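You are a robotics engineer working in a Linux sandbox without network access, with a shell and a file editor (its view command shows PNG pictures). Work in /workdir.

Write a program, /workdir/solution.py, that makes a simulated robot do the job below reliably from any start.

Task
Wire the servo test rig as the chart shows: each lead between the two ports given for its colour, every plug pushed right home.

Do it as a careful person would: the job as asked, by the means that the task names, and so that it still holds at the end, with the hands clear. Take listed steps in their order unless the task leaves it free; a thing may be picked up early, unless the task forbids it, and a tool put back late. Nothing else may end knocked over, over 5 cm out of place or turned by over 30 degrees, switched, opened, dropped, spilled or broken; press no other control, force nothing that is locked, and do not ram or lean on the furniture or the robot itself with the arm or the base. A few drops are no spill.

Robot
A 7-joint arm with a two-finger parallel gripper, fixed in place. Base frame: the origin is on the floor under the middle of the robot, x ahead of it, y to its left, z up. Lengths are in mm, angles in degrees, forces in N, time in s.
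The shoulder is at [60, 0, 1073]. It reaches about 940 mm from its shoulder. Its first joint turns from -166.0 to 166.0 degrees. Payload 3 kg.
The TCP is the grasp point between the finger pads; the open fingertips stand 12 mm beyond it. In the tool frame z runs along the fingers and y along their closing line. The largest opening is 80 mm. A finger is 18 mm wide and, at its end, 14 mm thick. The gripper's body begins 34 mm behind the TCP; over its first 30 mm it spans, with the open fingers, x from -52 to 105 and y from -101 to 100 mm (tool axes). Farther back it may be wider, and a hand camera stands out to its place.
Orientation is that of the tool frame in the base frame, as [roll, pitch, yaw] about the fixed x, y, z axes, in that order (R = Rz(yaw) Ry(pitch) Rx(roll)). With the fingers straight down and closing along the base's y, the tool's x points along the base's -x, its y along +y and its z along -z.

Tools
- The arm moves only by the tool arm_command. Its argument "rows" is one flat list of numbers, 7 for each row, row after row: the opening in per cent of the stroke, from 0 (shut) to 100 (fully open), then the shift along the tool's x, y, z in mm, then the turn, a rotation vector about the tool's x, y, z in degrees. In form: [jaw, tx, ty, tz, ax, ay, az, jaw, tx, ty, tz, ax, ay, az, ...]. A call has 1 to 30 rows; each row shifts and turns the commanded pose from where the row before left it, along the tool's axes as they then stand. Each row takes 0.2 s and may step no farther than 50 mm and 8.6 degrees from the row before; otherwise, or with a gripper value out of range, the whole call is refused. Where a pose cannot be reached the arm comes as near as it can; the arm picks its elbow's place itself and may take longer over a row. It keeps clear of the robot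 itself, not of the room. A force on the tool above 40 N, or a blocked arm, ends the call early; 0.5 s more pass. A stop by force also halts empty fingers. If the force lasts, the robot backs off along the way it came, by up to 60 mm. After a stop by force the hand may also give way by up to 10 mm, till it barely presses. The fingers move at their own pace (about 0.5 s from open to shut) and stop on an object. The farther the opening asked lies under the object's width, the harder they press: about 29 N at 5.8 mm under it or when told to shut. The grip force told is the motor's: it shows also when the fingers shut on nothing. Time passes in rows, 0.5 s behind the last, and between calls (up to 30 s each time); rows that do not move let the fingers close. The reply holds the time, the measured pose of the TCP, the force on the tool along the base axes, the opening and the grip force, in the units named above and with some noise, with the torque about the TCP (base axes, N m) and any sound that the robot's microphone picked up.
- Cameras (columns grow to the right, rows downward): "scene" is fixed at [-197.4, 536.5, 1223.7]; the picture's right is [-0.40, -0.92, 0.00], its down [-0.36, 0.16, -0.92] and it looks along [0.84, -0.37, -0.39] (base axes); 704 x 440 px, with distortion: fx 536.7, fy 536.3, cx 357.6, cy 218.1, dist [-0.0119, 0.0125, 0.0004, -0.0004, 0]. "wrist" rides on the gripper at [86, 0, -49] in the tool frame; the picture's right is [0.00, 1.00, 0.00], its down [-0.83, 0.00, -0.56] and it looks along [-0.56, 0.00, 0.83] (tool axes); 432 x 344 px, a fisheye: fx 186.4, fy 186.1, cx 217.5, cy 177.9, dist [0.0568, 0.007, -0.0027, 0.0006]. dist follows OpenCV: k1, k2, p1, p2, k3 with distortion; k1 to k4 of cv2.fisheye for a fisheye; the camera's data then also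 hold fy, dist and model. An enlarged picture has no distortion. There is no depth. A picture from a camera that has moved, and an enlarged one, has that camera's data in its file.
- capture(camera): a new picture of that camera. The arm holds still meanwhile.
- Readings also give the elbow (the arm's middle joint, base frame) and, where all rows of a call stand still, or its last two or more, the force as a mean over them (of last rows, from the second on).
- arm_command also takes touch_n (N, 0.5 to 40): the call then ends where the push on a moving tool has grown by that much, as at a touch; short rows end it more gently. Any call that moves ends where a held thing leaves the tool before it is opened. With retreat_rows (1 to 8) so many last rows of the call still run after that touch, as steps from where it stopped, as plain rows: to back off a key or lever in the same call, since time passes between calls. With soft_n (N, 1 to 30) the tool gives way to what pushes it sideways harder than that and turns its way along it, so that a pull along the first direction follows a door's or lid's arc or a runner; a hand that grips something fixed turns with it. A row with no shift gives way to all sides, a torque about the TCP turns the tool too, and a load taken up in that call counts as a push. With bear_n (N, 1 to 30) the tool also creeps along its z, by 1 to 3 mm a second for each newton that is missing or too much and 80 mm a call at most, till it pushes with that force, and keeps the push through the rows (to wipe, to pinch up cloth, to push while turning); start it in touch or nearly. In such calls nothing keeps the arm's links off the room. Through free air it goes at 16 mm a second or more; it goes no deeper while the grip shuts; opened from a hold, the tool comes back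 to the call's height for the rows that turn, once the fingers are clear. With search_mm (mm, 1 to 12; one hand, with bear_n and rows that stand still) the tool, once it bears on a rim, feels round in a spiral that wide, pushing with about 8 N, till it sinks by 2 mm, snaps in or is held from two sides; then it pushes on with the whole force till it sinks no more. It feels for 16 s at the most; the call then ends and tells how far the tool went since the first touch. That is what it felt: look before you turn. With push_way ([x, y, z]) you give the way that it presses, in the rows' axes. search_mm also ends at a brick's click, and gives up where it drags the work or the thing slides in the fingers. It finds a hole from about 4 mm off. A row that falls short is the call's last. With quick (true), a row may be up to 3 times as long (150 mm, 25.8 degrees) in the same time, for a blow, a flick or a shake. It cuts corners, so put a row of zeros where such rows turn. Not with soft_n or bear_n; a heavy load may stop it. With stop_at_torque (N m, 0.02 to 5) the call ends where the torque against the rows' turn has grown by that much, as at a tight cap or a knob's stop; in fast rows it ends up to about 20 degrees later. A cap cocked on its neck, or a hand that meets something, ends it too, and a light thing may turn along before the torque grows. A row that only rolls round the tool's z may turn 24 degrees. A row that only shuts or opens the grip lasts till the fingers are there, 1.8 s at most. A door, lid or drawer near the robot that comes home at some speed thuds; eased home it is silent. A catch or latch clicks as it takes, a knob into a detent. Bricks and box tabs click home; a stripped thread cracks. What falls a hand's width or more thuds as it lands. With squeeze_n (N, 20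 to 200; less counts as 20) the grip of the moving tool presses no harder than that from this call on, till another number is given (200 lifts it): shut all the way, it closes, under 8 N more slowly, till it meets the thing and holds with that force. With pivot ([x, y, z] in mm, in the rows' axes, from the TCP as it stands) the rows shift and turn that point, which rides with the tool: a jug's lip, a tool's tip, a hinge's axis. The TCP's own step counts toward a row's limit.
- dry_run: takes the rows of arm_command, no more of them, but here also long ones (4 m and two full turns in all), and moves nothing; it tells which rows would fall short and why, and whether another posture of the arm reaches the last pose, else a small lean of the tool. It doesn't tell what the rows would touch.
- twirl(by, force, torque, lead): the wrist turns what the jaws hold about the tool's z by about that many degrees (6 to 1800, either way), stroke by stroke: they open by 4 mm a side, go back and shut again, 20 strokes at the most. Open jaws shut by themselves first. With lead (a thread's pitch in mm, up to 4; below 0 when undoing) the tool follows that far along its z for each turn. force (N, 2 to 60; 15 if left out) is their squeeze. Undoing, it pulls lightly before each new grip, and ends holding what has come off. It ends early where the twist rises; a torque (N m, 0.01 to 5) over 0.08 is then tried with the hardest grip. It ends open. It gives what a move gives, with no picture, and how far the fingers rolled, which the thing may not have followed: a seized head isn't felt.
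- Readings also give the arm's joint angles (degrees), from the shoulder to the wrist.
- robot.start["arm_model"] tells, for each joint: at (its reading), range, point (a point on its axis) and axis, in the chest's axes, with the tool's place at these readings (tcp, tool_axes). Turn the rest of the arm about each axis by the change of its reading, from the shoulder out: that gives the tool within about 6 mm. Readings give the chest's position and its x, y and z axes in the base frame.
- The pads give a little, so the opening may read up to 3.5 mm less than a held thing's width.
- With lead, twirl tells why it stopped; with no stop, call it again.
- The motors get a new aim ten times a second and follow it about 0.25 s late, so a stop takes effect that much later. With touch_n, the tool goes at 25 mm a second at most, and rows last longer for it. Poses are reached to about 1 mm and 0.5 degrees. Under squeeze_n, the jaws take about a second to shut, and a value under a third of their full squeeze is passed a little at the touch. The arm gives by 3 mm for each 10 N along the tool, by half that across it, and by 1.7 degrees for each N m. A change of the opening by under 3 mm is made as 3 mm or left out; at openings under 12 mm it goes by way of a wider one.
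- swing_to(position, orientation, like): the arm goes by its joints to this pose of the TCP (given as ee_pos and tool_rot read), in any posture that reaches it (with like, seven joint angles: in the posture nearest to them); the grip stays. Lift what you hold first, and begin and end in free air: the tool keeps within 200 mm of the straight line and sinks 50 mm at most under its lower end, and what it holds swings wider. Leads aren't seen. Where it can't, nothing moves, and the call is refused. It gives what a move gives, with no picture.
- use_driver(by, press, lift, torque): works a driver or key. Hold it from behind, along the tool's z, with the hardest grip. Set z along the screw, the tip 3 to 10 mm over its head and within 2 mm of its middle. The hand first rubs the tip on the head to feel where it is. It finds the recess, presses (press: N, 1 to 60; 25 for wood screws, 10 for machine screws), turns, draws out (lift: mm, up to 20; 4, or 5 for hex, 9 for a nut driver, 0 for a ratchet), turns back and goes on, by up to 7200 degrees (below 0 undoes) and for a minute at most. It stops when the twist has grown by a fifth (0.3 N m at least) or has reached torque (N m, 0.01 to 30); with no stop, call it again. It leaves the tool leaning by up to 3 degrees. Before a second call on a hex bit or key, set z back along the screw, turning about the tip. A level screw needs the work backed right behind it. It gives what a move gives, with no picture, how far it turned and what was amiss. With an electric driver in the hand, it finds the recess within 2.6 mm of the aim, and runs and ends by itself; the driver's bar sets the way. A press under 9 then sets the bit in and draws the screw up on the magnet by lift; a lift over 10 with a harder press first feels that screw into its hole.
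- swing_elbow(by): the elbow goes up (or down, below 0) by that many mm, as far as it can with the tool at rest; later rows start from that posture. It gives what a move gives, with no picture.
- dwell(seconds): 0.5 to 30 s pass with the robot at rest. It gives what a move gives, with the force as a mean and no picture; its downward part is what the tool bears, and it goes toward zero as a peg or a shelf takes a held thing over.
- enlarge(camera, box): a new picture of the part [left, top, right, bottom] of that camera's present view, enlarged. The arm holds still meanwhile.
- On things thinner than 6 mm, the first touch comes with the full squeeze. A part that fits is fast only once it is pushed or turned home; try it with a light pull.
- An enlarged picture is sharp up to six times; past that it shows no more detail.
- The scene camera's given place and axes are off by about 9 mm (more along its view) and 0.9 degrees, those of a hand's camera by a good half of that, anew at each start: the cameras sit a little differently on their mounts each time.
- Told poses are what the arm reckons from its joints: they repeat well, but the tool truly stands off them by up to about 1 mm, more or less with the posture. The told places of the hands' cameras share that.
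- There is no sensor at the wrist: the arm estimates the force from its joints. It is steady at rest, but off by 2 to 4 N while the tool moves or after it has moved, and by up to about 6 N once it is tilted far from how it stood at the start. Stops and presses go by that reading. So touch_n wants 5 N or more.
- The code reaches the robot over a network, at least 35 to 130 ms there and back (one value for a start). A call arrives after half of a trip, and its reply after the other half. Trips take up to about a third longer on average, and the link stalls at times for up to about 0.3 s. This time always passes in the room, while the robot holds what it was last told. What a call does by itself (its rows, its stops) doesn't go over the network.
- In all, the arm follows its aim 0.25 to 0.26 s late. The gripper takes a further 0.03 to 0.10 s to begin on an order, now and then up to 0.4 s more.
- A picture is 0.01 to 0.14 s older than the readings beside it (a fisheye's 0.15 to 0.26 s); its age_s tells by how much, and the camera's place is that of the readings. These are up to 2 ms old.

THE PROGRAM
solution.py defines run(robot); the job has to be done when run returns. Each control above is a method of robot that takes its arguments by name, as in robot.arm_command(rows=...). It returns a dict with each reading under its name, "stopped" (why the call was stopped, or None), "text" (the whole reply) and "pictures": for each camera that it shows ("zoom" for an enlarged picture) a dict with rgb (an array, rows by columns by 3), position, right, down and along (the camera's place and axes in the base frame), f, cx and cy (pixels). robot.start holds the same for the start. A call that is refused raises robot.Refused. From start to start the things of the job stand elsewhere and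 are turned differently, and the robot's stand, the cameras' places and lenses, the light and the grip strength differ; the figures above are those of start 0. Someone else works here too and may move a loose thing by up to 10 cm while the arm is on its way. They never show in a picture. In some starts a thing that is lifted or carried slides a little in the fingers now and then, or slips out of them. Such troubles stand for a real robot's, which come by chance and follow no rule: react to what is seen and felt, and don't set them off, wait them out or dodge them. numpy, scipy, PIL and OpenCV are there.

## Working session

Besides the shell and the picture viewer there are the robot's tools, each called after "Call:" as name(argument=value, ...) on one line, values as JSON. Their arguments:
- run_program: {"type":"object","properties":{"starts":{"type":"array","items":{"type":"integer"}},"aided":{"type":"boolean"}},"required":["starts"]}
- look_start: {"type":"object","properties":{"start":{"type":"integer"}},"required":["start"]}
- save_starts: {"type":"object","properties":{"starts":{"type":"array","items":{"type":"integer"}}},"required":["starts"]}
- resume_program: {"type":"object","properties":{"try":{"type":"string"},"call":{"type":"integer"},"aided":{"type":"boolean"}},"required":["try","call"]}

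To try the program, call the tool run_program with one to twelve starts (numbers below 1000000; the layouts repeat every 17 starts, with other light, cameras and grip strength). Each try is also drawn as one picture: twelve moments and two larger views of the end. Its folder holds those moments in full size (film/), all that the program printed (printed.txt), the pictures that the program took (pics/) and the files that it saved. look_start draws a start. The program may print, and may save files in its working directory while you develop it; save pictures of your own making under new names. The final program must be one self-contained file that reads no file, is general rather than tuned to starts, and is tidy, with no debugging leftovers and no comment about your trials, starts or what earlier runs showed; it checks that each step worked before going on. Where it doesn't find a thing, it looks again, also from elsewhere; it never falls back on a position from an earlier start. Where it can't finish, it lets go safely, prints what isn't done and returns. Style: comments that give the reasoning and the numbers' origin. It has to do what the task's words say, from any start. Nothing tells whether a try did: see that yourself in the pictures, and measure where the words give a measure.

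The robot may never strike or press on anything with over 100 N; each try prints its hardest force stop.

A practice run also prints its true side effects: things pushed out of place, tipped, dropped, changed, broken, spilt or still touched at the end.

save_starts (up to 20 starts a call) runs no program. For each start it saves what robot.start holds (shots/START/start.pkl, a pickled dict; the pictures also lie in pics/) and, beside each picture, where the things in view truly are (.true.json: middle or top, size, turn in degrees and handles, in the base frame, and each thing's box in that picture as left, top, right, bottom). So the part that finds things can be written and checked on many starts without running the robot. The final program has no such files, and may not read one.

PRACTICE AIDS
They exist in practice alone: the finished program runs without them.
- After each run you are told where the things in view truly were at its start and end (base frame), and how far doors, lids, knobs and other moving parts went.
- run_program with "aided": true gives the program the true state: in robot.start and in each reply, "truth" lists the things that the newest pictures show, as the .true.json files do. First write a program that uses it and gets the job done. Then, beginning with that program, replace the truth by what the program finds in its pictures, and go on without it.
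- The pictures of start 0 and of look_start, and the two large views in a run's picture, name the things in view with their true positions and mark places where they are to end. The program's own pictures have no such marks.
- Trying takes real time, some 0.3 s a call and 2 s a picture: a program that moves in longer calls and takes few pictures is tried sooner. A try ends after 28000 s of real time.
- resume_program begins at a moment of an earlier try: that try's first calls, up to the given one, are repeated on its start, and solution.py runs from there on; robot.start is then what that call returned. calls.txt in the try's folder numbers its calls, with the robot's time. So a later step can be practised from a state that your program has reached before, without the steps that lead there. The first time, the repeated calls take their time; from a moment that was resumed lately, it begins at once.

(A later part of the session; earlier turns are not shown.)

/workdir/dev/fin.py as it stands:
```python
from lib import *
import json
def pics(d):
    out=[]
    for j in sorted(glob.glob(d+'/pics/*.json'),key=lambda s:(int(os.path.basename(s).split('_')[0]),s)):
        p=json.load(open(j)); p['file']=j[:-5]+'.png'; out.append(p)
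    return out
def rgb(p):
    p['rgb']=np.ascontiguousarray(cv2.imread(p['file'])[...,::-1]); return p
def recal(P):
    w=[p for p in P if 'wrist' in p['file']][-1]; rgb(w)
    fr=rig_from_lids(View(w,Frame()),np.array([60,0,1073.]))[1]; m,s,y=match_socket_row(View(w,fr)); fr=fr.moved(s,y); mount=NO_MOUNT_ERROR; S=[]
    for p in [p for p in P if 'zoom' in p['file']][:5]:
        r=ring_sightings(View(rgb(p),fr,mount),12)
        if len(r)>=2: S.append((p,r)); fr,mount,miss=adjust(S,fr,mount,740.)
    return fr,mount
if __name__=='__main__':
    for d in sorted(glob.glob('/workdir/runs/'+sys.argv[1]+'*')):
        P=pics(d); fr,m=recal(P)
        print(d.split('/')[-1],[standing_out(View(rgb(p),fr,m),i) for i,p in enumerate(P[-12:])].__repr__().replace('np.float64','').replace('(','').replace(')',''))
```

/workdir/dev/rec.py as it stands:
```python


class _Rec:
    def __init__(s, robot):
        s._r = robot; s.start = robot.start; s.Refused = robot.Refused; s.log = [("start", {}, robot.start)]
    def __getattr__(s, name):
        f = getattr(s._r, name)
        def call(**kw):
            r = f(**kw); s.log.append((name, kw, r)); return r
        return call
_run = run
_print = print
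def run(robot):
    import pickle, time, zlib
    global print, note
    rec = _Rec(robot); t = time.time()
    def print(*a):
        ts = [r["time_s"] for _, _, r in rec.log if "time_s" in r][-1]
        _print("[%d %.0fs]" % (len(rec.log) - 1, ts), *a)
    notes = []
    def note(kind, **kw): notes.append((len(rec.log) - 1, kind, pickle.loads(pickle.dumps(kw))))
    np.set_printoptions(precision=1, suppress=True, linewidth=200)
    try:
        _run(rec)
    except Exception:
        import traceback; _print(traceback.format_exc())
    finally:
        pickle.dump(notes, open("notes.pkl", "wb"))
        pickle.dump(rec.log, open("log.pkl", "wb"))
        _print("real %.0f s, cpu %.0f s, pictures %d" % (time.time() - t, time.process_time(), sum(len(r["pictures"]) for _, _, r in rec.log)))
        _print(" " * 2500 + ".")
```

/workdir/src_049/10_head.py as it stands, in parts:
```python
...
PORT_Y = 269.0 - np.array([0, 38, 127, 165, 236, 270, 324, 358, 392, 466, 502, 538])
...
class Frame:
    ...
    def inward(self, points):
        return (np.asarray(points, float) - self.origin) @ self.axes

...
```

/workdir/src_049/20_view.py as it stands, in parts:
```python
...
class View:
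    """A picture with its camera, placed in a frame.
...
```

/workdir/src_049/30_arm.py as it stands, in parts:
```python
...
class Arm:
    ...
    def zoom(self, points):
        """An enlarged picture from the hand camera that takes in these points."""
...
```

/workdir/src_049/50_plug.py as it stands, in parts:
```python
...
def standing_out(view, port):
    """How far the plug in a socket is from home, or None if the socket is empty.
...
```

Call:
run_program(starts=[60025,60016,60024,60010,60011,60012,60013,60014,60015,60017,60018,60019])

```text
start 60025: the program ran to its end; ended at 1422 s after 612 calls; force stops 0; side effects: none; picture: runs/049_start60025/film.png
truly, at the start (base frame, mm): green test lead middle [239.0, 517.0, 742.0]; green test plug middle [330.0, 614.0, 746.0], turned -53.0 degrees; green test plug middle [358.0, 578.0, 746.0], turned -53.0 degrees; red test lead middle [367.0, 356.0, 744.0]; red test plug middle [357.0, 486.0, 746.0], turned -6.0 degrees; red test plug middle [403.0, 481.0, 746.0], turned -6.0 degrees; yellow test lead middle [392.0, 325.0, 744.0]; yellow test plug middle [470.0, 435.0, 746.0], turned -43.0 degrees; yellow test plug middle [501.0, 401.0, 746.0], turned -45.0 degrees; black test lead middle [480.0, 282.0, 742.0]; black test plug middle [560.0, 385.0, 746.0], turned -48.0 degrees; black test plug middle [591.0, 351.0, 746.0], turned -48.0 degrees; white test lead middle [505.0, 219.0, 742.0]; white test plug middle [602.0, 310.0, 746.0], turned -57.0 degrees; white test plug middle [628.0, 271.0, 746.0], turned -57.0 degrees; blue test lead middle [594.0, 72.0, 742.0]
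truly, at the end (base frame, mm): green test lead middle [593.0, 283.0, 772.0]; green test plug middle [704.0, 301.0, 783.0], turned -45.0 degrees; green test plug middle [652.0, 353.0, 783.0], turned 135.0 degrees; red test lead middle [344.0, 487.0, 757.0]; red test plug middle [401.0, 604.0, 783.0], turned -45.0 degrees; red test plug middle [464.0, 541.0, 783.0], turned -45.0 degrees; yellow test lead middle [599.0, 261.0, 775.0]; yellow test plug middle [603.0, 401.0, 783.0], turned -52.0 degrees; yellow test plug middle [755.0, 250.0, 783.0], turned -45.0 degrees; black test lead middle [395.0, 460.0, 764.0]; black test plug middle [374.0, 630.0, 783.0], turned -45.0 degrees; black test plug middle [565.0, 439.0, 783.0], turned -45.0 degrees; white test lead middle [418.0, 407.0, 759.0]; white test plug middle [491.0, 514.0, 783.0], turned -45.0 degrees; white test plug middle [541.0, 463.0, 783.0], turned -45.0 degrees; blue test lead middle [594.0, 240.0, 770.0]
765 s: a black plug was not lifted.
849 s: a black plug is laid down for a better grip.
1182 s: a green plug is to come out of OUT - again.
1274 s: a green plug was not lifted.
1326 s: a green plug was not lifted.
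All six leads are wired, and every plug is seen to be home.

start 60016: the program ran to its end; ended at 1048 s after 413 calls; force stops 0; side effects: none; picture: runs/049_start60016/film.png
truly, at the start (base frame, mm): green test lead middle [340.0, 350.0, 742.0]; green test plug middle [382.0, 476.0, 746.0], turned -28.0 degrees; green test plug middle [423.0, 455.0, 746.0], turned -28.0 degrees; red test lead middle [471.0, 297.0, 744.0]; red test plug middle [493.0, 423.0, 746.0], turned -22.0 degrees; red test plug middle [542.0, 409.0, 746.0], turned -24.0 degrees; yellow test lead middle [447.0, 298.0, 744.0]; yellow test plug middle [571.0, 360.0, 747.0], turned -78.0 degrees; yellow test plug middle [581.0, 276.0, 746.0], turned -87.0 degrees; black test lead middle [579.0, 114.0, 742.0]; black test plug middle [624.0, 235.0, 746.0], turned -33.0 degrees; black test plug middle [665.0, 214.0, 746.0], turned -32.0 degrees; white test lead middle [586.0, 43.0, 744.0]; white test plug middle [679.0, 143.0, 746.0], turned -46.0 degrees; white test plug middle [696.0, 109.0, 746.0], turned -51.0 degrees; blue test lead middle [761.0, -24.0, 742.0]
truly, at the end (base frame, mm): green test lead middle [700.0, 125.0, 759.0]; green test plug middle [758.0, 247.0, 783.0], turned -45.0 degrees; green test plug middle [810.0, 195.0, 783.0], turned -45.0 degrees; red test lead middle [475.0, 370.0, 777.0]; red test plug middle [507.0, 497.0, 783.0], turned -45.0 degrees; red test plug middle [570.0, 435.0, 783.0], turned -45.0 degrees; yellow test lead middle [713.0, 151.0, 761.0]; yellow test plug middle [710.0, 295.0, 783.0], turned 135.0 degrees; yellow test plug middle [861.0, 144.0, 783.0], turned 135.0 degrees; black test lead middle [502.0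, 353.0, 789.0]; black test plug middle [481.0, 524.0, 783.0], turned -45.0 degrees; black test plug middle [671.0, 333.0, 783.0], turned -45.0 degrees; white test lead middle [538.0, 287.0, 757.0]; white test plug middle [597.0, 408.0, 783.0], turned -45.0 degrees; white test plug middle [647.0, 357.0, 783.0], turned -45.0 degrees; blue test lead middle [700.0, 132.0, 762.0]
All six leads are wired, and every plug is seen to be home.

start 60024: the program ran to its end; ended at 945 s after 377 calls; force stops 0; side effects: none; picture: runs/049_start60024/film.png
truly, at the start (base frame, mm): green test lead middle [267.0, 391.0, 744.0]; green test plug middle [297.0, 521.0, 746.0], turned -21.0 degrees; green test plug middle [337.0, 504.0, 746.0], turned -23.0 degrees; red test lead middle [280.0, 370.0, 743.0]; red test plug middle [385.0, 445.0, 746.0], turned -65.0 degrees; red test plug middle [402.0, 415.0, 746.0], turned -58.0 degrees; yellow test lead middle [452.0, 320.0, 742.0]; yellow test plug middle [511.0, 440.0, 746.0], turned -36.0 degrees; yellow test plug middle [548.0, 413.0, 746.0], turned -36.0 degrees; black test lead middle [466.0, 230.0, 742.0]; black test plug middle [558.0, 323.0, 746.0], turned -55.0 degrees; black test plug middle [584.0, 285.0, 746.0], turned -55.0 degrees; white test lead middle [575.0, 204.0, 742.0]; white test plug middle [679.0, 287.0, 746.0], turned -61.0 degrees; white test plug middle [701.0, 247.0, 746.0], turned -61.0 degrees; blue test lead middle [664.0, 91.0, 742.0]
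truly, at the end (base frame, mm): green test lead middle [628.0, 196.0, 762.0]; green test plug middle [687.0, 318.0, 783.0], turned -45.0 degrees; green test plug middle [739.0, 265.0, 783.0], turned -45.0 degrees; red test lead middle [407.0, 441.0, 773.0]; red test plug middle [437.0, 568.0, 783.0], turned -45.0 degrees; red test plug middle [500.0, 505.0, 783.0], turned 134.0 degrees; yellow test lead middle [630.0, 208.0, 760.0]; yellow test plug middle [639.0, 366.0, 783.0], turned -45.0 degrees; yellow test plug middle [790.0, 215.0, 783.0], turned -45.0 degrees; black test lead middle [433.0, 420.0, 777.0]; black test plug middle [410.0, 595.0, 783.0], turned -45.0 degrees; black test plug middle [601.0, 404.0, 783.0], turned -45.0 degrees; white test lead middle [456.0, 370.0, 757.0]; white test plug middle [526.0, 478.0, 783.0], turned -45.0 degrees; white test plug middle [577.0, 428.0, 783.0], turned -45.0 degrees; blue test lead middle [629.0, 205.0, 758.0]
All six leads are wired, and every plug is seen to be home.

start 60010: the program ran to its end; ended at 947 s after 386 calls; force stops 0; side effects: none; picture: runs/049_start60010/film.png
truly, at the start (base frame, mm): green test lead middle [336.0, 365.0, 742.0]; green test plug middle [396.0, 484.0, 746.0], turned -36.0 degrees; green test plug middle [433.0, 457.0, 746.0], turned -36.0 degrees; red test lead middle [359.0, 255.0, 742.0]; red test plug middle [420.0, 370.0, 746.0], turned -38.0 degrees; red test plug middle [457.0, 341.0, 746.0], turned -38.0 degrees; yellow test lead middle [475.0, 144.0, 742.0]; yellow test plug middle [525.0, 268.0, 746.0], turned -32.0 degrees; yellow test plug middle [564.0, 243.0, 746.0], turned -32.0 degrees; black test lead middle [585.0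, 104.0, 744.0]; black test plug middle [631.0, 228.0, 746.0], turned -30.0 degrees; black test plug middle [668.0, 202.0, 746.0], turned -29.0 degrees; white test lead middle [615.0, 60.0, 742.0]; white test plug middle [698.0, 163.0, 746.0], turned -44.0 degrees; white test plug middle [728.0, 130.0, 746.0], turned -49.0 degrees; blue test lead middle [681.0, -88.0, 742.0]
truly, at the end (base frame, mm): green test lead middle [659.0, 95.0, 757.0]; green test plug middle [722.0, 212.0, 783.0], turned -45.0 degrees; green test plug middle [775.0, 159.0, 783.0], turned -45.0 degrees; red test lead middle [425.0, 336.0, 756.0]; red test plug middle [472.0, 462.0, 783.0], turned -45.0 degrees; red test plug middle [535.0, 399.0, 783.0], turned -45.0 degrees; yellow test lead middle [668.0, 99.0, 761.0]; yellow test plug middle [674.0, 260.0, 783.0], turned -45.0 degrees; yellow test plug middle [826.0, 109.0, 783.0], turned -45.0 degrees; black test lead middle [465.0, 320.0, 763.0]; black test plug middle [445.0, 489.0, 783.0], turned -45.0 degrees; black test plug middle [636.0, 298.0, 783.0], turned -45.0 degrees; white test lead middle [494.0, 260.0, 757.0]; white test plug middle [562.0, 372.0, 783.0], turned -45.0 degrees; white test plug middle [612.0, 322.0, 783.0], turned -45.0 degrees; blue test lead middle [661.0, 100.0, 760.0]
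All six leads are wired, and every plug is seen to be home.

start 60011: the program ran to its end; ended at 1329 s after 562 calls; force stops 0; side effects: none; picture: runs/049_start60011/film.png
truly, at the start (base frame, mm): green test lead middle [349.0, 349.0, 743.0]; green test plug middle [409.0, 469.0, 746.0], turned -36.0 degrees; green test plug middle [445.0, 440.0, 746.0], turned -38.0 degrees; red test lead middle [393.0, 301.0, 743.0]; red test plug middle [483.0, 386.0, 746.0], turned -58.0 degrees; red test plug middle [512.0, 363.0, 746.0], turned -55.0 degrees; yellow test lead middle [421.0, 226.0, 742.0]; yellow test plug middle [523.0, 312.0, 746.0], turned -60.0 degrees; yellow test plug middle [546.0, 273.0, 746.0], turned -60.0 degrees; black test lead middle [513.0, 135.0, 742.0]; black test plug middle [592.0, 239.0, 746.0], turned -47.0 degrees; black test plug middle [623.0, 205.0, 746.0], turned -47.0 degrees; white test lead middle [673.0, 50.0, 742.0]; white test plug middle [720.0, 174.0, 746.0], turned -31.0 degrees; white test plug middle [760.0, 151.0, 746.0], turned -31.0 degrees; blue test lead middle [738.0, -76.0, 742.0]
truly, at the end (base frame, mm): green test lead middle [664.0, 90.0, 759.0]; green test plug middle [722.0, 212.0, 783.0], turned -45.0 degrees; green test plug middle [775.0, 159.0, 783.0], turned -45.0 degrees; red test lead middle [418.0, 353.0, 761.0]; red test plug middle [472.0, 462.0, 783.0], turned 135.0 degrees; red test plug middle [535.0, 399.0, 783.0], turned 135.0 degrees; yellow test lead middle [667.0, 101.0, 757.0]; yellow test plug middle [674.0, 260.0, 783.0], turned -45.0 degrees; yellow test plug middle [826.0, 109.0, 783.0], turned -45.0 degrees; black test lead middle [465.0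, 320.0, 764.0]; black test plug middle [445.0, 489.0, 783.0], turned -45.0 degrees; black test plug middle [636.0, 298.0, 783.0], turned -45.0 degrees; white test lead middle [499.0, 256.0, 757.0]; white test plug middle [562.0, 372.0, 783.0], turned -45.0 degrees; white test plug middle [612.0, 322.0, 783.0], turned -45.0 degrees; blue test lead middle [665.0, 96.0, 762.0]
592 s: a red plug is laid down for a better grip.
696 s: a red plug is laid down for a better grip.
784 s: a red plug was not lifted.
865 s: a red plug is laid down for a better grip.
All six leads are wired, and every plug is seen to be home.

start 60012: the program ran to its end; ended at 986 s after 388 calls; force stops 0; side effects: none; picture: runs/049_start60012/film.png
truly, at the start (base frame, mm): green test lead middle [405.0, 339.0, 742.0]; green test plug middle [432.0, 469.0, 746.0], turned -22.0 degrees; green test plug middle [475.0, 452.0, 746.0], turned -22.0 degrees; red test lead middle [393.0, 256.0, 745.0]; red test plug middle [471.0, 364.0, 746.0], turned -45.0 degrees; red test plug middle [521.0, 299.0, 750.0], turned -62.0 degrees; yellow test lead middle [502.0, 270.0, 742.0]; yellow test plug middle [624.0, 324.0, 746.0], turned -73.0 degrees; yellow test plug middle [635.0, 278.0, 746.0], turned -76.0 degrees; black test lead middle [566.0, 158.0, 742.0]; black test plug middle [680.0, 221.0, 746.0], turned -71.0 degrees; black test plug middle [695.0, 177.0, 746.0], turned -71.0 degrees; white test lead middle [743.0, 5.0, 742.0]; white test plug middle [739.0, 136.0, 746.0], turned -10.0 degrees; white test plug middle [784.0, 133.0, 746.0], turned -9.0 degrees; blue test lead middle [714.0, -21.0, 745.0]
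truly, at the end (base frame, mm): green test lead middle [734.0, 90.0, 758.0]; green test plug middle [793.0, 212.0, 783.0], turned -45.0 degrees; green test plug middle [845.0, 159.0, 783.0], turned -45.0 degrees; red test lead middle [494.0, 337.0, 757.0]; red test plug middle [543.0, 462.0, 783.0], turned -45.0 degrees; red test plug middle [606.0, 399.0, 783.0], turned -45.0 degrees; yellow test lead middle [739.0, 102.0, 756.0]; yellow test plug middle [745.0, 260.0, 783.0], turned -45.0 degrees; yellow test plug middle [896.0, 108.0, 783.0], turned -45.0 degrees; black test lead middle [535.0, 320.0, 764.0]; black test plug middle [516.0, 489.0, 783.0], turned -45.0 degrees; black test plug middle [707.0, 298.0, 783.0], turned -45.0 degrees; white test lead middle [572.0, 255.0, 756.0]; white test plug middle [633.0, 372.0, 783.0], turned -45.0 degrees; white test plug middle [683.0, 322.0, 783.0], turned -45.0 degrees; blue test lead middle [737.0, 95.0, 761.0]
All six leads are wired, and every plug is seen to be home.

start 60013: the program ran to its end; ended at 1515 s after 611 calls; force stops 0; side effects: none; picture: runs/049_start60013/film.png
truly, at the start (base frame, mm): green test lead middle [409.0, 2.0, 745.0]; green test plug middle [506.0, 86.0, 746.0], turned -63.0 degrees; green test plug middle [539.0, 48.0, 746.0], turned -63.0 degrees; red test lead middle [410.0, -30.0, 744.0]; red test plug middle [550.0, -13.0, 746.0], turned -90.0 degrees; red test plug middle [525.0, -58.0, 746.0], turned -82.0 degrees; yellow test lead middle [452.0, -97.0, 742.0]; yellow test plug middle [585.0, -96.0, 746.0], turned -100.0 degrees; yellow test plug middle [577.0, -142.0, 746.0], turned -100.0 degrees; black test lead middle [436.0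, -216.0, 742.0]; black test plug middle [566.0, -213.0, 746.0], turned -98.0 degrees; black test plug middle [559.0, -258.0, 746.0], turned -99.0 degrees; white test lead middle [432.0, -315.0, 743.0]; white test plug middle [563.0, -326.0, 746.0], turned -108.0 degrees; white test plug middle [549.0, -370.0, 746.0], turned -108.0 degrees; blue test lead middle [341.0, -381.0, 742.0]
truly, at the end (base frame, mm): green test lead middle [489.0, -336.0, 760.0]; green test plug middle [611.0, -311.0, 783.0], turned -90.0 degrees; green test plug middle [611.0, -385.0, 783.0], turned -90.0 degrees; red test lead middle [494.0, -35.0, 772.0]; red test plug middle [610.0, 43.0, 783.0], turned -90.0 degrees; red test plug middle [610.0, -46.0, 783.0], turned -90.0 degrees; yellow test lead middle [494.0, -351.0, 759.0]; yellow test plug middle [611.0, -243.0, 783.0], turned -90.0 degrees; yellow test plug middle [611.0, -457.0, 783.0], turned -90.0 degrees; black test lead middle [504.0, -52.0, 772.0]; black test plug middle [610.0, 81.0, 783.0], turned -90.0 degrees; black test plug middle [610.0, -189.0, 783.0], turned -90.0 degrees; white test lead middle [484.0, -99.0, 773.0]; white test plug middle [610.0, -155.0, 783.0], turned 90.0 degrees; white test plug middle [610.0, -84.0, 783.0], turned 90.0 degrees; blue test lead middle [489.0, -348.0, 758.0]
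950 s: a green plug is laid down for a better grip.
1156 s: a green plug is laid down for a better grip.
1295 s: a green plug is to come out of SERVO - again.
1412 s: a green plug is laid down for a better grip.
All six leads are wired, and every plug is seen to be home.

start 60014: the program ran to its end; ended at 1120 s after 425 calls; force stops 0; side effects: none; picture: runs/049_start60014/film.png
truly, at the start (base frame, mm): green test lead middle [355.0, 391.0, 742.0]; green test plug middle [466.0, 465.0, 746.0], turned -66.0 degrees; green test plug middle [484.0, 422.0, 746.0], turned -67.0 degrees; red test lead middle [478.0, 279.0, 743.0]; red test plug middle [532.0, 403.0, 746.0], turned -33.0 degrees; red test plug middle [561.0, 369.0, 746.0], turned -27.0 degrees; yellow test lead middle [460.0, 215.0, 743.0]; yellow test plug middle [571.0, 281.0, 746.0], turned -70.0 degrees; yellow test plug middle [582.0, 267.0, 746.0], turned -58.0 degrees; black test lead middle [569.0, 221.0, 742.0]; black test plug middle [676.0, 299.0, 746.0], turned -71.0 degrees; black test plug middle [691.0, 255.0, 746.0], turned -71.0 degrees; white test lead middle [646.0, 45.0, 742.0]; white test plug middle [729.0, 153.0, 746.0], turned -40.0 degrees; white test plug middle [751.0, 119.0, 746.0], turned -48.0 degrees; blue test lead middle [710.0, 23.0, 744.0]
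truly, at the end (base frame, mm): green test lead middle [730.0, 95.0, 756.0]; green test plug middle [793.0, 212.0, 783.0], turned -45.0 degrees; green test plug middle [845.0, 159.0, 783.0], turned -45.0 degrees; red test lead middle [482.0, 346.0, 760.0]; red test plug middle [543.0, 462.0, 783.0], turned -45.0 degrees; red test plug middle [606.0, 399.0, 783.0], turned -45.0 degrees; yellow test lead middle [741.0, 98.0, 766.0]; yellow test plug middle [896.0, 109.0, 783.0], turned 135.0 degrees; yellow test plug middle [745.0, 260.0, 783.0], turned 135.0 degrees; black test lead middle [563.0, 308.0, 768.0]; black test plug middle [515.0, 488.0, 783.0], turned -45.0 degrees; black test plug middle [706.0, 297.0, 783.0], turned -45.0 degrees; white test lead middle [573.0, 251.0, 760.0]; white test plug middle [633.0, 372.0, 783.0], turned -45.0 degrees; white test plug middle [683.0, 322.0, 783.0], turned -45.0 degrees; blue test lead middle [734.0, 99.0, 760.0]
759 s: a yellow plug did not get to its socket.
All six leads are wired, and every plug is seen to be home.

start 60015: the program ran to its end; ended at 1070 s after 414 calls; force stops 0; side effects: none; picture: runs/049_start60015/film.png
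truly, at the start (base frame, mm): green test lead middle [336.0, 526.0, 742.0]; green test plug middle [358.0, 657.0, 746.0], turned -19.0 degrees; green test plug middle [401.0, 642.0, 746.0], turned -19.0 degrees; red test lead middle [338.0, 314.0, 742.0]; red test plug middle [409.0, 424.0, 746.0], turned -42.0 degrees; red test plug middle [434.0, 400.0, 746.0], turned -38.0 degrees; yellow test lead middle [428.0, 404.0, 743.0]; yellow test plug middle [529.0, 488.0, 746.0], turned -59.0 degrees; yellow test plug middle [553.0, 448.0, 746.0], turned -59.0 degrees; black test lead middle [474.0, 325.0, 742.0]; black test plug middle [593.0, 367.0, 746.0], turned -83.0 degrees; black test plug middle [609.0, 323.0, 746.0], turned -83.0 degrees; white test lead middle [631.0, 212.0, 742.0]; white test plug middle [695.0, 329.0, 746.0], turned -38.0 degrees; white test plug middle [731.0, 300.0, 746.0], turned -38.0 degrees; blue test lead middle [711.0, 27.0, 742.0]
truly, at the end (base frame, mm): green test lead middle [654.0, 242.0, 758.0]; green test plug middle [722.0, 353.0, 783.0], turned -45.0 degrees; green test plug middle [775.0, 301.0, 783.0], turned -45.0 degrees; red test lead middle [423.0, 478.0, 757.0]; red test plug middle [472.0, 603.0, 783.0], turned -45.0 degrees; red test plug middle [535.0, 540.0, 783.0], turned -45.0 degrees; yellow test lead middle [660.0, 249.0, 758.0]; yellow test plug middle [674.0, 401.0, 783.0], turned -45.0 degrees; yellow test plug middle [826.0, 250.0, 783.0], turned -30.0 degrees; black test lead middle [464.0, 462.0, 764.0]; black test plug middle [445.0, 630.0, 783.0], turned -45.0 degrees; black test plug middle [636.0, 439.0, 783.0], turned -45.0 degrees; white test lead middle [492.0, 405.0, 757.0]; white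 test plug middle [562.0, 514.0, 783.0], turned -45.0 degrees; white test plug middle [612.0, 463.0, 783.0], turned -45.0 degrees; blue test lead middle [664.0, 238.0, 763.0]
200 s: a yellow plug did not enter SERVO S.
All six leads are wired, and every plug is seen to be home.

start 60017: the program ran to its end; ended at 1102 s after 440 calls; force stops 0; side effects: none; picture: runs/049_start60017/film.png
truly, at the start (base frame, mm): green test lead middle [433.0, 177.0, 742.0]; green test plug middle [557.0, 227.0, 746.0], turned -78.0 degrees; green test plug middle [566.0, 182.0, 746.0], turned -78.0 degrees; red test lead middle [346.0, 97.0, 742.0]; red test plug middle [476.0, 85.0, 746.0], turned -105.0 degrees; red test plug middle [464.0, 41.0, 746.0], turned -105.0 degrees; yellow test lead middle [368.0, -19.0, 742.0]; yellow test plug middle [501.0, -4.0, 746.0], turned -93.0 degrees; yellow test plug middle [498.0, -50.0, 746.0], turned -93.0 degrees; black test lead middle [375.0, -193.0, 742.0]; black test plug middle [490.0, -131.0, 746.0], turned -72.0 degrees; black test plug middle [504.0, -175.0, 746.0], turned -72.0 degrees; white test lead middle [494.0, -184.0, 745.0]; white test plug middle [584.0, -92.0, 746.0], turned -93.0 degrees; white test plug middle [581.0, -138.0, 746.0], turned -93.0 degrees; blue test lead middle [428.0, -465.0, 741.0]
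truly, at the end (base frame, mm): green test lead middle [483.0, -252.0, 757.0]; green test plug middle [610.0, -211.0, 783.0], turned -90.0 degrees; green test plug middle [610.0, -285.0, 783.0], turned -90.0 degrees; red test lead middle [486.0, 97.0, 758.0]; red test plug middle [610.0, 143.0, 783.0], turned -90.0 degrees; red test plug middle [610.0, 54.0, 783.0], turned -90.0 degrees; yellow test lead middle [492.0, -248.0, 762.0]; yellow test plug middle [610.0, -143.0, 783.0], turned -90.0 degrees; yellow test plug middle [610.0, -357.0, 783.0], turned -90.0 degrees; black test lead middle [505.0, 39.0, 769.0]; black test plug middle [610.0, 181.0, 783.0], turned -89.0 degrees; black test plug middle [610.0, -89.0, 783.0], turned -90.0 degrees; white test lead middle [514.0, -83.0, 760.0]; white test plug middle [610.0, 16.0, 783.0], turned -90.0 degrees; white test plug middle [610.0, -55.0, 783.0], turned -90.0 degrees; blue test lead middle [488.0, -255.0, 762.0]
All six leads are wired, and every plug is seen to be home.

start 60018: the program ran to its end; ended at 978 s after 394 calls; force stops 0; side effects: none; picture: runs/049_start60018/film.png
truly, at the start (base frame, mm): green test lead middle [202.0, 512.0, 742.0]; green test plug middle [313.0, 585.0, 746.0], turned -67.0 degrees; green test plug middle [331.0, 542.0, 746.0], turned -67.0 degrees; red test lead middle [262.0, 414.0, 742.0]; red test plug middle [369.0, 487.0, 746.0], turned -66.0 degrees; red test plug middle [388.0, 446.0, 746.0], turned -66.0 degrees; yellow test lead middle [382.0, 226.0, 742.0]; yellow test plug middle [442.0, 345.0, 746.0], turned -37.0 degrees; yellow test plug middle [479.0, 318.0, 746.0], turned -37.0 degrees; black test lead middle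 [478.0, 217.0, 742.0]; black test plug middle [555.0, 322.0, 746.0], turned -47.0 degrees; black test plug middle [587.0, 288.0, 746.0], turned -47.0 degrees; white test lead middle [500.0, 108.0, 742.0]; white test plug middle [597.0, 200.0, 746.0], turned -57.0 degrees; white test plug middle [623.0, 161.0, 746.0], turned -57.0 degrees; blue test lead middle [700.0, -36.0, 740.0]
truly, at the end (base frame, mm): green test lead middle [584.0, 171.0, 757.0]; green test plug middle [651.0, 282.0, 783.0], turned -45.0 degrees; green test plug middle [704.0, 230.0, 783.0], turned -45.0 degrees; red test lead middle [347.0, 411.0, 758.0]; red test plug middle [401.0, 533.0, 783.0], turned -45.0 degrees; red test plug middle [464.0, 470.0, 783.0], turned -45.0 degrees; yellow test lead middle [593.0, 173.0, 762.0]; yellow test plug middle [603.0, 330.0, 783.0], turned -45.0 degrees; yellow test plug middle [755.0, 179.0, 783.0], turned -45.0 degrees; black test lead middle [404.0, 383.0, 765.0]; black test plug middle [374.0, 559.0, 783.0], turned -44.0 degrees; black test plug middle [565.0, 368.0, 783.0], turned -45.0 degrees; white test lead middle [433.0, 326.0, 773.0]; white test plug middle [491.0, 443.0, 783.0], turned -45.0 degrees; white test plug middle [541.0, 393.0, 783.0], turned -40.0 degrees; blue test lead middle [591.0, 170.0, 760.0]
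All six leads are wired, and every plug is seen to be home.

start 60019: the program ran to its end; ended at 1176 s after 423 calls; force stops 0; side effects: none; picture: runs/049_start60019/film.png
truly, at the start (base frame, mm): green test lead middle [460.0, 113.0, 742.0]; green test plug middle [553.0, 208.0, 746.0], turned -55.0 degrees; green test plug middle [580.0, 170.0, 746.0], turned -55.0 degrees; red test lead middle [346.0, 4.0, 743.0]; red test plug middle [478.0, 28.0, 746.0], turned -88.0 degrees; red test plug middle [470.0, -13.0, 746.0], turned -85.0 degrees; yellow test lead middle [388.0, -60.0, 743.0]; yellow test plug middle [519.0, -68.0, 746.0], turned -99.0 degrees; yellow test plug middle [511.0, -113.0, 746.0], turned -106.0 degrees; black test lead middle [437.0, -145.0, 742.0]; black test plug middle [565.0, -172.0, 746.0], turned -112.0 degrees; black test plug middle [548.0, -215.0, 746.0], turned -112.0 degrees; white test lead middle [341.0, -294.0, 742.0]; white test plug middle [460.0, -234.0, 746.0], turned -73.0 degrees; white test plug middle [473.0, -278.0, 746.0], turned -73.0 degrees; blue test lead middle [435.0, -332.0, 742.0]
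truly, at the end (base frame, mm): green test lead middle [484.0, -293.0, 758.0]; green test plug middle [611.0, -261.0, 783.0], turned -90.0 degrees; green test plug middle [611.0, -335.0, 783.0], turned -90.0 degrees; red test lead middle [487.0, 51.0, 757.0]; red test plug middle [610.0, 93.0, 783.0], turned -90.0 degrees; red test plug middle [610.0, 4.0, 783.0], turned -90.0 degrees; yellow test lead middle [494.0, -294.0, 759.0]; yellow test plug middle [611.0, -193.0, 783.0], turned -90.0 degrees; yellow test plug middle [611.0, -407.0, 783.0], turned -90.0 degrees; black test lead middle [505.0, -2.0, 765.0]; black test plug middle [610.0, 131.0, 783.0], turned -90.0 degrees; black test plug middle [610.0, -139.0, 783.0], turned -90.0 degrees; white test lead middle [482.0, -70.0, 760.0]; white test plug middle [610.0, -34.0, 783.0], turned -90.0 degrees; white test plug middle [610.0, -105.0, 783.0], turned -90.0 degrees; blue test lead middle [491.0, -312.0, 757.0]
830 s: a black plug did not enter IN -.
All six leads are wired, and every plug is seen to be home.
```

```bash
cd /workdir && cat dev/ends.py && python3 dev/ends.py 049
```

```text
# montage of the twelve last socket pictures of each run
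import sys,glob,os,cv2,numpy as np
rows=[]
for d in sorted(glob.glob('/workdir/runs/'+sys.argv[1]+'*')):
    fs=sorted(glob.glob(d+'/pics/*zoom.png'),key=lambda s:int(os.path.basename(s).split('_')[0]))[-12:]
    row=[]
    for f in fs:
        im=cv2.imread(f); h,w=im.shape[:2]; row.append(cv2.resize(im[int(.22*h):,int(.15*w):int(.95*w)],(100,100),interpolation=cv2.INTER_AREA))
    lab=np.zeros((100,60,3),np.uint8); cv2.putText(lab,d.split('start')[-1],(2,55),0,.6,(255,255,255),1)
    rows.append(np.hstack([lab]+row))
cv2.imwrite('/workdir/v/a.png',np.vstack(rows))
```

View /workdir/v/a.png

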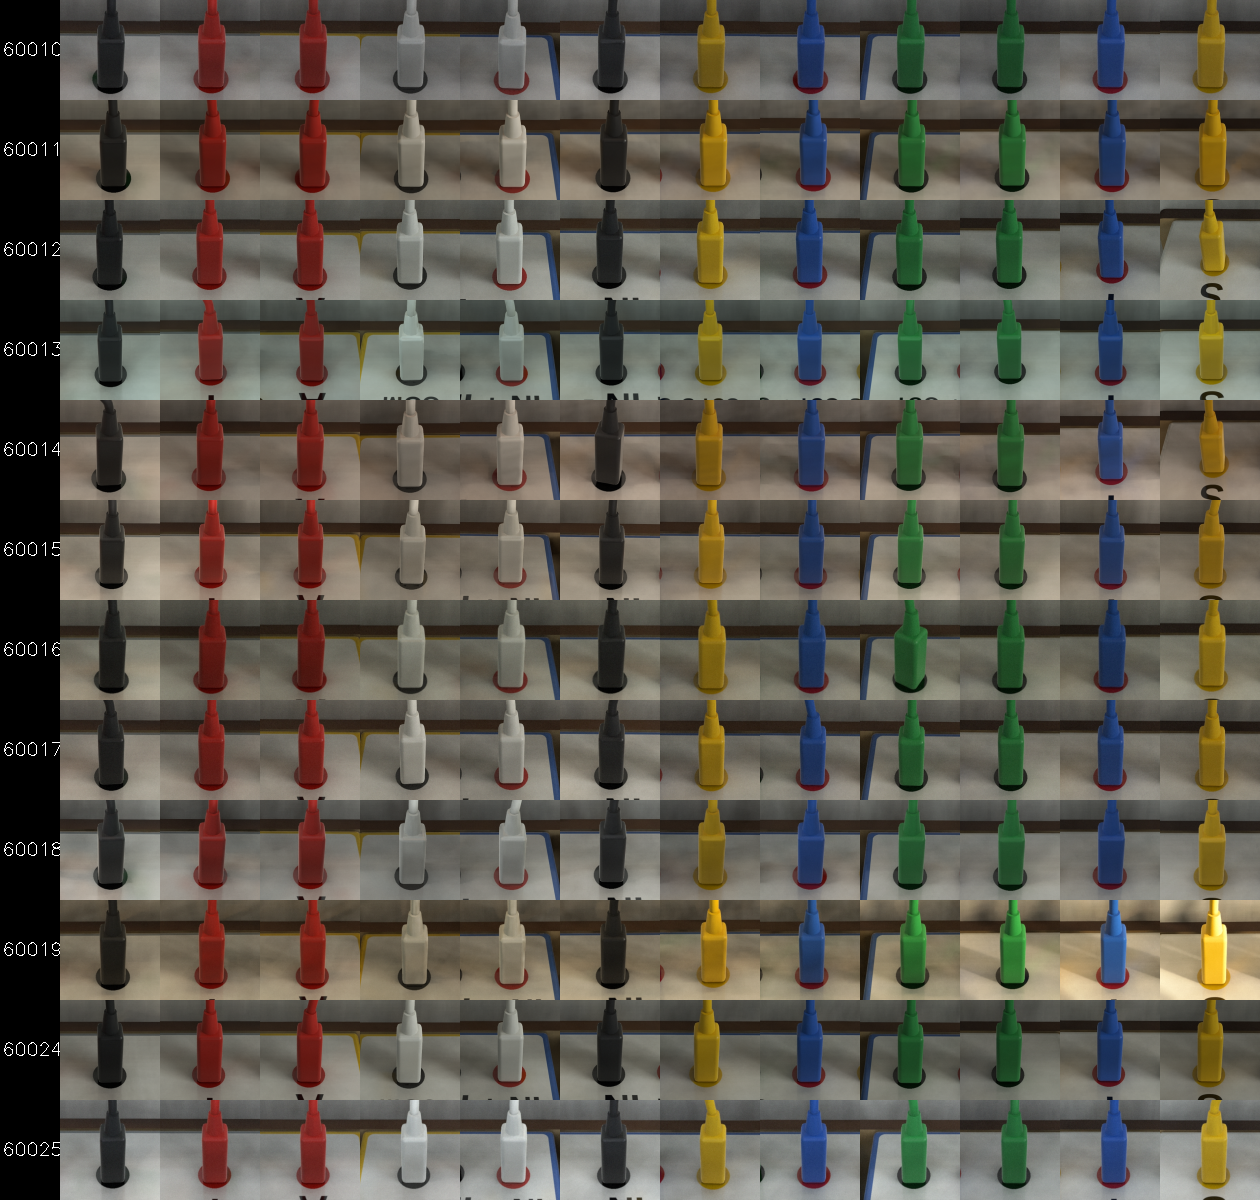

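```bash
cd /workdir && ls runs/049_start60014/film | tail -4; python3 - <<'E'
import cv2,glob,os,numpy as np
f=cv2.imread('runs/049_start60014/film.png')[600:]
ims=[]
for s in (60014,60012):
    fs=sorted(glob.glob(f'runs/049_start{s}/pics/*zoom.png'),key=lambda s:int(os.path.basename(s).split('_')[0]))[-12:]
    ims+=[cv2.resize(cv2.imread(fs[k])[::-1,::-1],(320,320),interpolation=cv2.INTER_AREA) for k in (0,5)]
cv2.imwrite('v/a.png',np.vstack([f,np.hstack(ims)]))
E
```

```text
08_637s.png
09_791s.png
10_1033s.png
11_1120s.png
```

View /workdir/v/a.png

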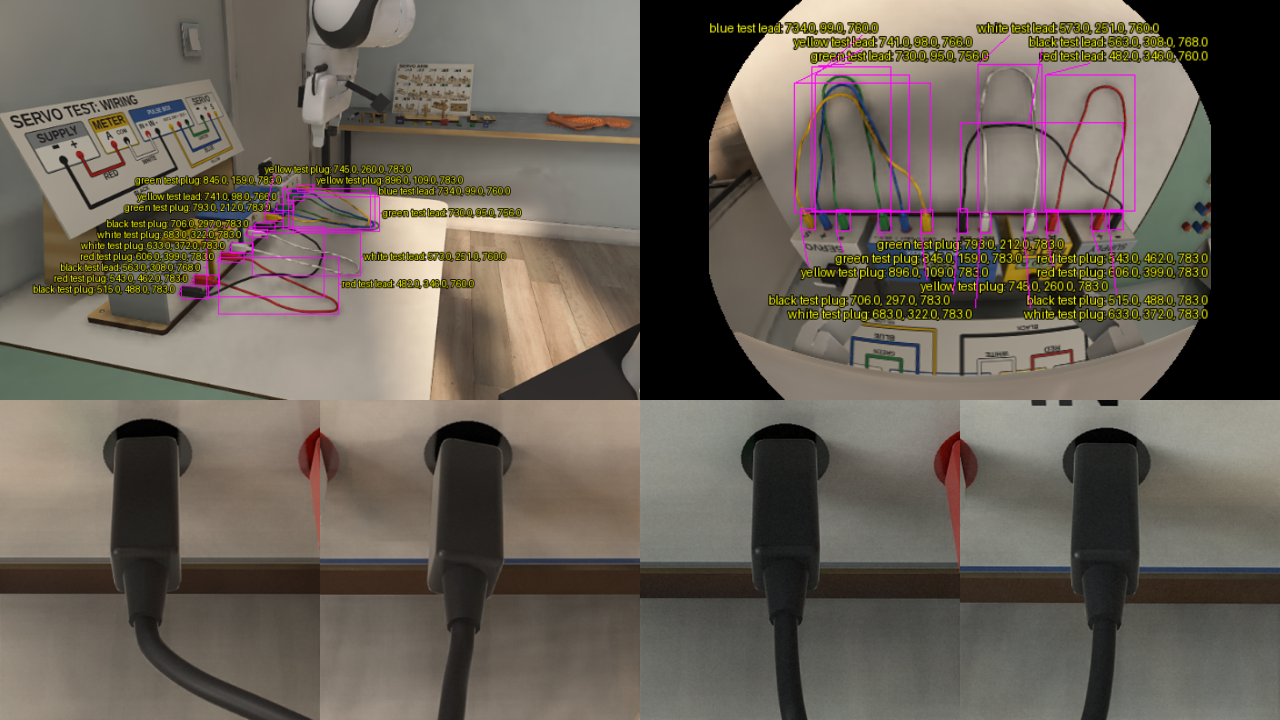

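```bash
cd /workdir && cat dev/resume2.py | head -30; ls runs/049_start60014/pics | head -8; cat runs/049_start60014/pics/$(ls runs/049_start60014/pics | grep zoom.json | tail -1)
```

```text
# python3 dev/resume2.py 'code' RUNDIR START : harness for resume_program on a run of the final build
import sys,base64,zlib; sys.path.insert(0,'/workdir/dev')
from fin import *
fr,m=recal(pics('/workdir/runs/'+sys.argv[2]))
st=pickle.load(open('/workdir/shots/%s/start.pkl'%sys.argv[3],'rb'))
w=dict(st['pictures']['wrist']); w['rgb']=np.zeros_like(w['rgb']); st['pictures']={'wrist':w}
blob=base64.b64encode(zlib.compress(pickle.dumps((st,fr.origin,fr.yaw,m)))).decode()
src=''.join(open(f).read() for f in sorted(glob.glob('/workdir/src/*.py')))
src+='''

def run(robot):
    import pickle,base64,zlib
    st,o,y,m=pickle.loads(zlib.decompress(base64.b64decode("%s")))
    now=robot.start
    class R: start=st
    arm=Arm(R); arm.robot=robot; arm.reply=now; arm.aim=arm.measured(); arm.frame=Frame(o,y); arm.mount=m
    arm.gap=0 if now["finger_force"]>5 else now["opening"]
    note("cal",origin=o,yaw=y,mount=m)
    robot.log[0]=("start",{},st)
    job=Job(arm); job.wiring=dict(black=[0,5],red=[1,2],white=[3,4],yellow=[6,11],blue=[7,10],green=[8,9])
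    exec(%r,dict(globals(),job=job,arm=arm))
'''%(blob,sys.argv[1])
open('/workdir/solution.py','w').write(src+open('/workdir/dev/rec.py').read())
000_scene.json
000_scene.png
000_wrist.json
000_wrist.png
002_wrist.json
002_wrist.png
005_zoom.json
005_zoom.png
{"position": [782.0, 27.5, 888.1], "right": [-0.7081, 0.7061, -0.0005], "down": [0.5831, 0.5852, 0.5635], "along": [0.3982, 0.3987, -0.8261], "f": 1010.3, "cx": 367.8, "cy": -55.0, "age_s": 0.188}
```

```bash
cd /workdir/dev && cat fin.py && timeout 560 python3 fin.py 049
```

```text
from lib import *
import json
def pics(d):
    out=[]
    for j in sorted(glob.glob(d+'/pics/*.json'),key=lambda s:(int(os.path.basename(s).split('_')[0]),s)):
        p=json.load(open(j)); p['file']=j[:-5]+'.png'; out.append(p)
    return out
def rgb(p):
    p['rgb']=np.ascontiguousarray(cv2.imread(p['file'])[...,::-1]); return p
def recal(P):
    w=[p for p in P if 'wrist' in p['file']][-1]; rgb(w)
    fr=rig_from_lids(View(w,Frame()),np.array([60,0,1073.]))[1]; m,s,y=match_socket_row(View(w,fr)); fr=fr.moved(s,y); mount=NO_MOUNT_ERROR; S=[]
    for p in [p for p in P if 'zoom' in p['file']][:5]:
        r=ring_sightings(View(rgb(p),fr,mount),12)
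        if len(r)>=2: S.append((p,r)); fr,mount,miss=adjust(S,fr,mount,740.)
    return fr,mount
if __name__=='__main__':
    for d in sorted(glob.glob('/workdir/runs/'+sys.argv[1]+'*')):
        P=pics(d); fr,m=recal(P)
        print(d.split('/')[-1],[standing_out(View(rgb(p),fr,m),i) for i,p in enumerate(P[-12:])].__repr__().replace('np.float64','').replace('(','').replace(')',''))
049_start60010 [0.0, 0.5, 0.75, 1.0, 1.0, 0.25, 0.5, 0.75, 0.75, 1.0, 0.75, 0.75]
049_start60011 [0.75, 0.5, 0.75, 0.75, 0.75, 0.25, 0.5, 0.75, 0.25, 0.75, 0.75, 0.75]
049_start60012 [0.75, 0.5, 0.5, 1.0, 1.25, 0.25, 0.5, 0.75, 0.75, 0.75, 0.75, 0.25]
049_start60013 [0.25, 0.75, 0.75, 0.75, 1.0, 0.5, 0.5, 0.5, 0.5, 0.5, 0.75, 0.5]
049_start60014 [1.5, 0.5, 0.75, 0.5, 0.75, 1.25, 0.75, 1.0, 0.5, 0.75, 0.75, 0.5]
049_start60015 [0.5, 0.5, 0.75, 1.0, 1.0, 0.25, 0.5, 0.5, 0.5, 0.75, 0.75, 0.5]
049_start60016 [0.0, 0.5, 0.5, 1.0, 0.75, 0.5, 0.5, 0.5, 0.5, 0.5, 0.5, 0.5]
049_start60017 [0.5, 0.75, 0.75, 0.75, 1.25, 0.75, 0.75, 0.0, 0.5, 0.75, 0.5, 0.5]
049_start60018 [0.75, 0.75, 0.75, 0.75, 0.75, 0.75, 0.75, 0.75, 0.5, 0.0, 0.5, 0.25]
049_start60019 [0.5, 0.5, 0.5, 0.75, 0.75, -0.25, 0.5, 0.75, 0.5, 0.25, 0.5, 0.25]
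049_start60024 [0.75, 0.5, 0.5, 0.5, 0.75, 0.5, 0.75, 0.75, 0.5, 0.75, 0.75, 0.75]
049_start60025 [0.25, 0.25, 0.5, 0.75, 1.0, -0.25, 0.5, 0.75, 0.5, 0.75, 0.75, 0.75]
```

```bash
cd /workdir/dev && cat > moved.py <<'E'
from fin import *
for d in sorted(glob.glob('/workdir/runs/'+sys.argv[1]+'*')):
    P=pics(d); fr,m=recal(P); T={int(l.split()[0]):l.split()[1] for l in open(d+'/calls.txt') if l[0].isdigit()}
    seen={}
    for p in P:
        if 'zoom' not in p['file']: continue
        c=fr.inward(p['position']); port=np.abs(PORT_Y-c[1]).argmin()
        if abs(c[0]+121)<9 and abs(c[2]-149)<9 and abs(c[1]-PORT_Y[port])<9 and p['f']>800:
            n=int(os.path.basename(p['file']).split('_')[0]); o=standing_out(View(rgb(p),fr,m),port)
            seen.setdefault(int(port),[]).append((n,T.get(n),o if o is None else float(o)))
    print(d)
    for k in sorted(seen): print(' ',k,seen[k])
E
python3 moved.py 049_start60014
```

```text
/workdir/runs/049_start60014
  0 [(286, '787.2', 0.25), (450, None, 1.5)]
  1 [(163, '465.7', 0.75), (452, None, 0.5)]
  2 [(132, '364.3', 0.75), (454, None, 0.75)]
  3 [(448, None, 0.75), (456, None, 0.5)]
  4 [(426, None, 0.75), (458, None, 0.75)]
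  5 [(257, '701.3', 0.0), (460, None, 1.25)]
  6 [(353, '963.1', 1.0), (462, None, 0.75)]
  7 [(223, '630.8', 0.75), (464, None, 1.0)]
  8 [(97, '272.3', 0.75), (466, None, 0.5)]
  9 [(60, '163.1', 0.5), (468, None, 0.75)]
```

```bash
cd /workdir/dev; cat > moved.py <<'E'
from fin import *
cv2.setNumThreads(1)
for d in sorted(glob.glob('/workdir/runs/'+sys.argv[1]+'*')):
    P=pics(d); fr,m=recal(P); seen={}
    last=np.array([p['position'] for p in P[-12:]])
    for p in P:
        if 'zoom' not in p['file']: continue
        dist=np.linalg.norm(last-p['position'],axis=1); port=int(dist.argmin())
        if dist.min()<5 and abs(p['f']/P[port-12]['f']-1)<.1:
            o=standing_out(View(rgb(p),fr,m),port); seen.setdefault(port,[]).append(o)
    print(d.split('/')[-1],' '.join('>'.join('-' if o is None else '%.2g'%o for o in seen[k]) for k in sorted(seen)),flush=True)
E
export OMP_NUM_THREADS=1; (timeout 560 python3 moved.py 049 > /tmp/m0.txt & timeout 560 python3 moved.py 030 > /tmp/m1.txt; wait); cat /tmp/m0.txt /tmp/m1.txt | cut -c1-220
```

```text
049_start60010 0 0.25>0.5 0.75 1 1 0.25>0.25 0.5>0.5 0.75 0.5>0.75 1 0.75 0.5>0.75
049_start60011 0.75 0.5>0.5 0.75 1>0.75 0.75 0.5>0.25 0.5 0.75>0.75 0.5>0.25 0.75 0.5>0.75 0.75
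049_start60012 0>0.75 0.5 0.5>0.5 1 1.2 0.5>0.25 0.5 0.75 0.75 0.75 0.75 -0.5>0.25
049_start60013 0.5>0.25 0.5>0.5>0.75 1>0.75 1.2>0.75>0.75 0.75>0.75>1 0.5>0.5 0.25>0.5 0.75>0.5 ->0.5 0.25>0.75>0.25>0.5 0.75>0.75 0.5>0.5
049_start60014 1.5 0.5 0.75 0.5 0.75 1.2 0.75 1 0.5 0.75 0.75 0.5
049_start60015 0.5 0.5>0.5 0.75 1>1 1 0.25 0.5 0.5 0.5>0.5 0.5>0.75 0.5>0.75 0.5>0.5
049_start60016 0>0 0.5>0.5 0.5>0.5 1 0.25>0.75 0.5 0.5 0.5 0.5 0.5 0.25>0.5 0.5
049_start60017 -0.25>0.5 0.75 0.5>0.75 0.75 0.5>1.2 0.25>0.75 0.75 -0.25>0 0.75>0.5 0.75 0.5>0.5 0.25>0.5
049_start60018 0.75 0.75 0.75 0.75 0.75>0.75 0>0.75 0.75 0.75 0.5 0 0.5 0.25
049_start60019 0>0.5 0.5 0.5 0.75>0.75 1>0.75 -0.25 0.5 0.75 0.25>0.5 0.25 0.5 0.25
049_start60024 0.75>0.75 0.5 0.5 0>0.5 0.75 0.5 0.75 0.75 0.5 0.75 0.75 0.5>0.75
049_start60025 0.25>0>0.25 0.5>0.25 0.5>0.5 0.75>0.75 1>1 -0.25>-0.25 0.5>0.5>0.5 0.5>0.75 0.75>0.75>0.5 ->0.75 0.75>0.75>0.75 0.5>0.75>0.75
030_start51000 0>0.25 0.5 0.5 0.5 0.75 0.25>0.5 0.5 0.75 0.5 0.5 0.75 0.25
030_start51001 0.75 1 0.75 0.75>0.5 0.75>0.75 0.25 0.25>0.5 0.5 0.5 0.5>0.5 0.5 0.5>0
030_start51002 0.25 0.5>0.5 0.5 1 0.75>0.75 0.5 0.5 0.5 0.5 0.5 0>0 -0.25>0.25
030_start51003 0.75 0.5 0.75 1.2 1 0>0.75 0.5 0.75 0.75 0.5 2.2>0.75 0.5
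030_start51004 0.5 0>0.25 0.5 1 0.75 0.25 0.75 0.5 0.5 0.25>0.25 0.75 0.25
030_start51005 1.2 0.25 0.75 1.2 0.75 -0.25 0.5 0.75 0.5 0.25 0 0.75>0.75
030_start51006 - - ->->->->->->- ->->->->->->- - - - - - - - 13
030_start51007 ->->->->->->- ->->->->->->->->->->->->->->->->->->->->->->- ->->->->->->->- ->->->->->->->- 3>3.2>3.5>3.2 0.75>0.75>1>0>1>0.25 0.75>0.5>0.5>0.5>0.5>0.75 1>1>1>1>1>1 0.75>0.75>0.75>0.75>0.75>1 0.75>0.75>0.7
030_start51008 0.5>0.5 0.5>0.5 0.75 1>1 1>0.75 0.25 0.75 1 0.75 0.5>0.75 0.5>0.75 1
030_start51009 0 0.25>0.5 1 1.2 0.75>0.75 0.25 0.5 0.75 1.2>1.2 0.5 1 1
030_start51010 -0.5 0.75 0.5 0.75 0.75 0 0.5>0.5 0.5 0.25>0.5 0.75 0.75 0.75
030_start51011 0.5 0.5 0.5 1 0.75 0.5>0.5 0.5 0.5 0.25>0.5 0.5>0.25 0.75 0.25>0.25
```

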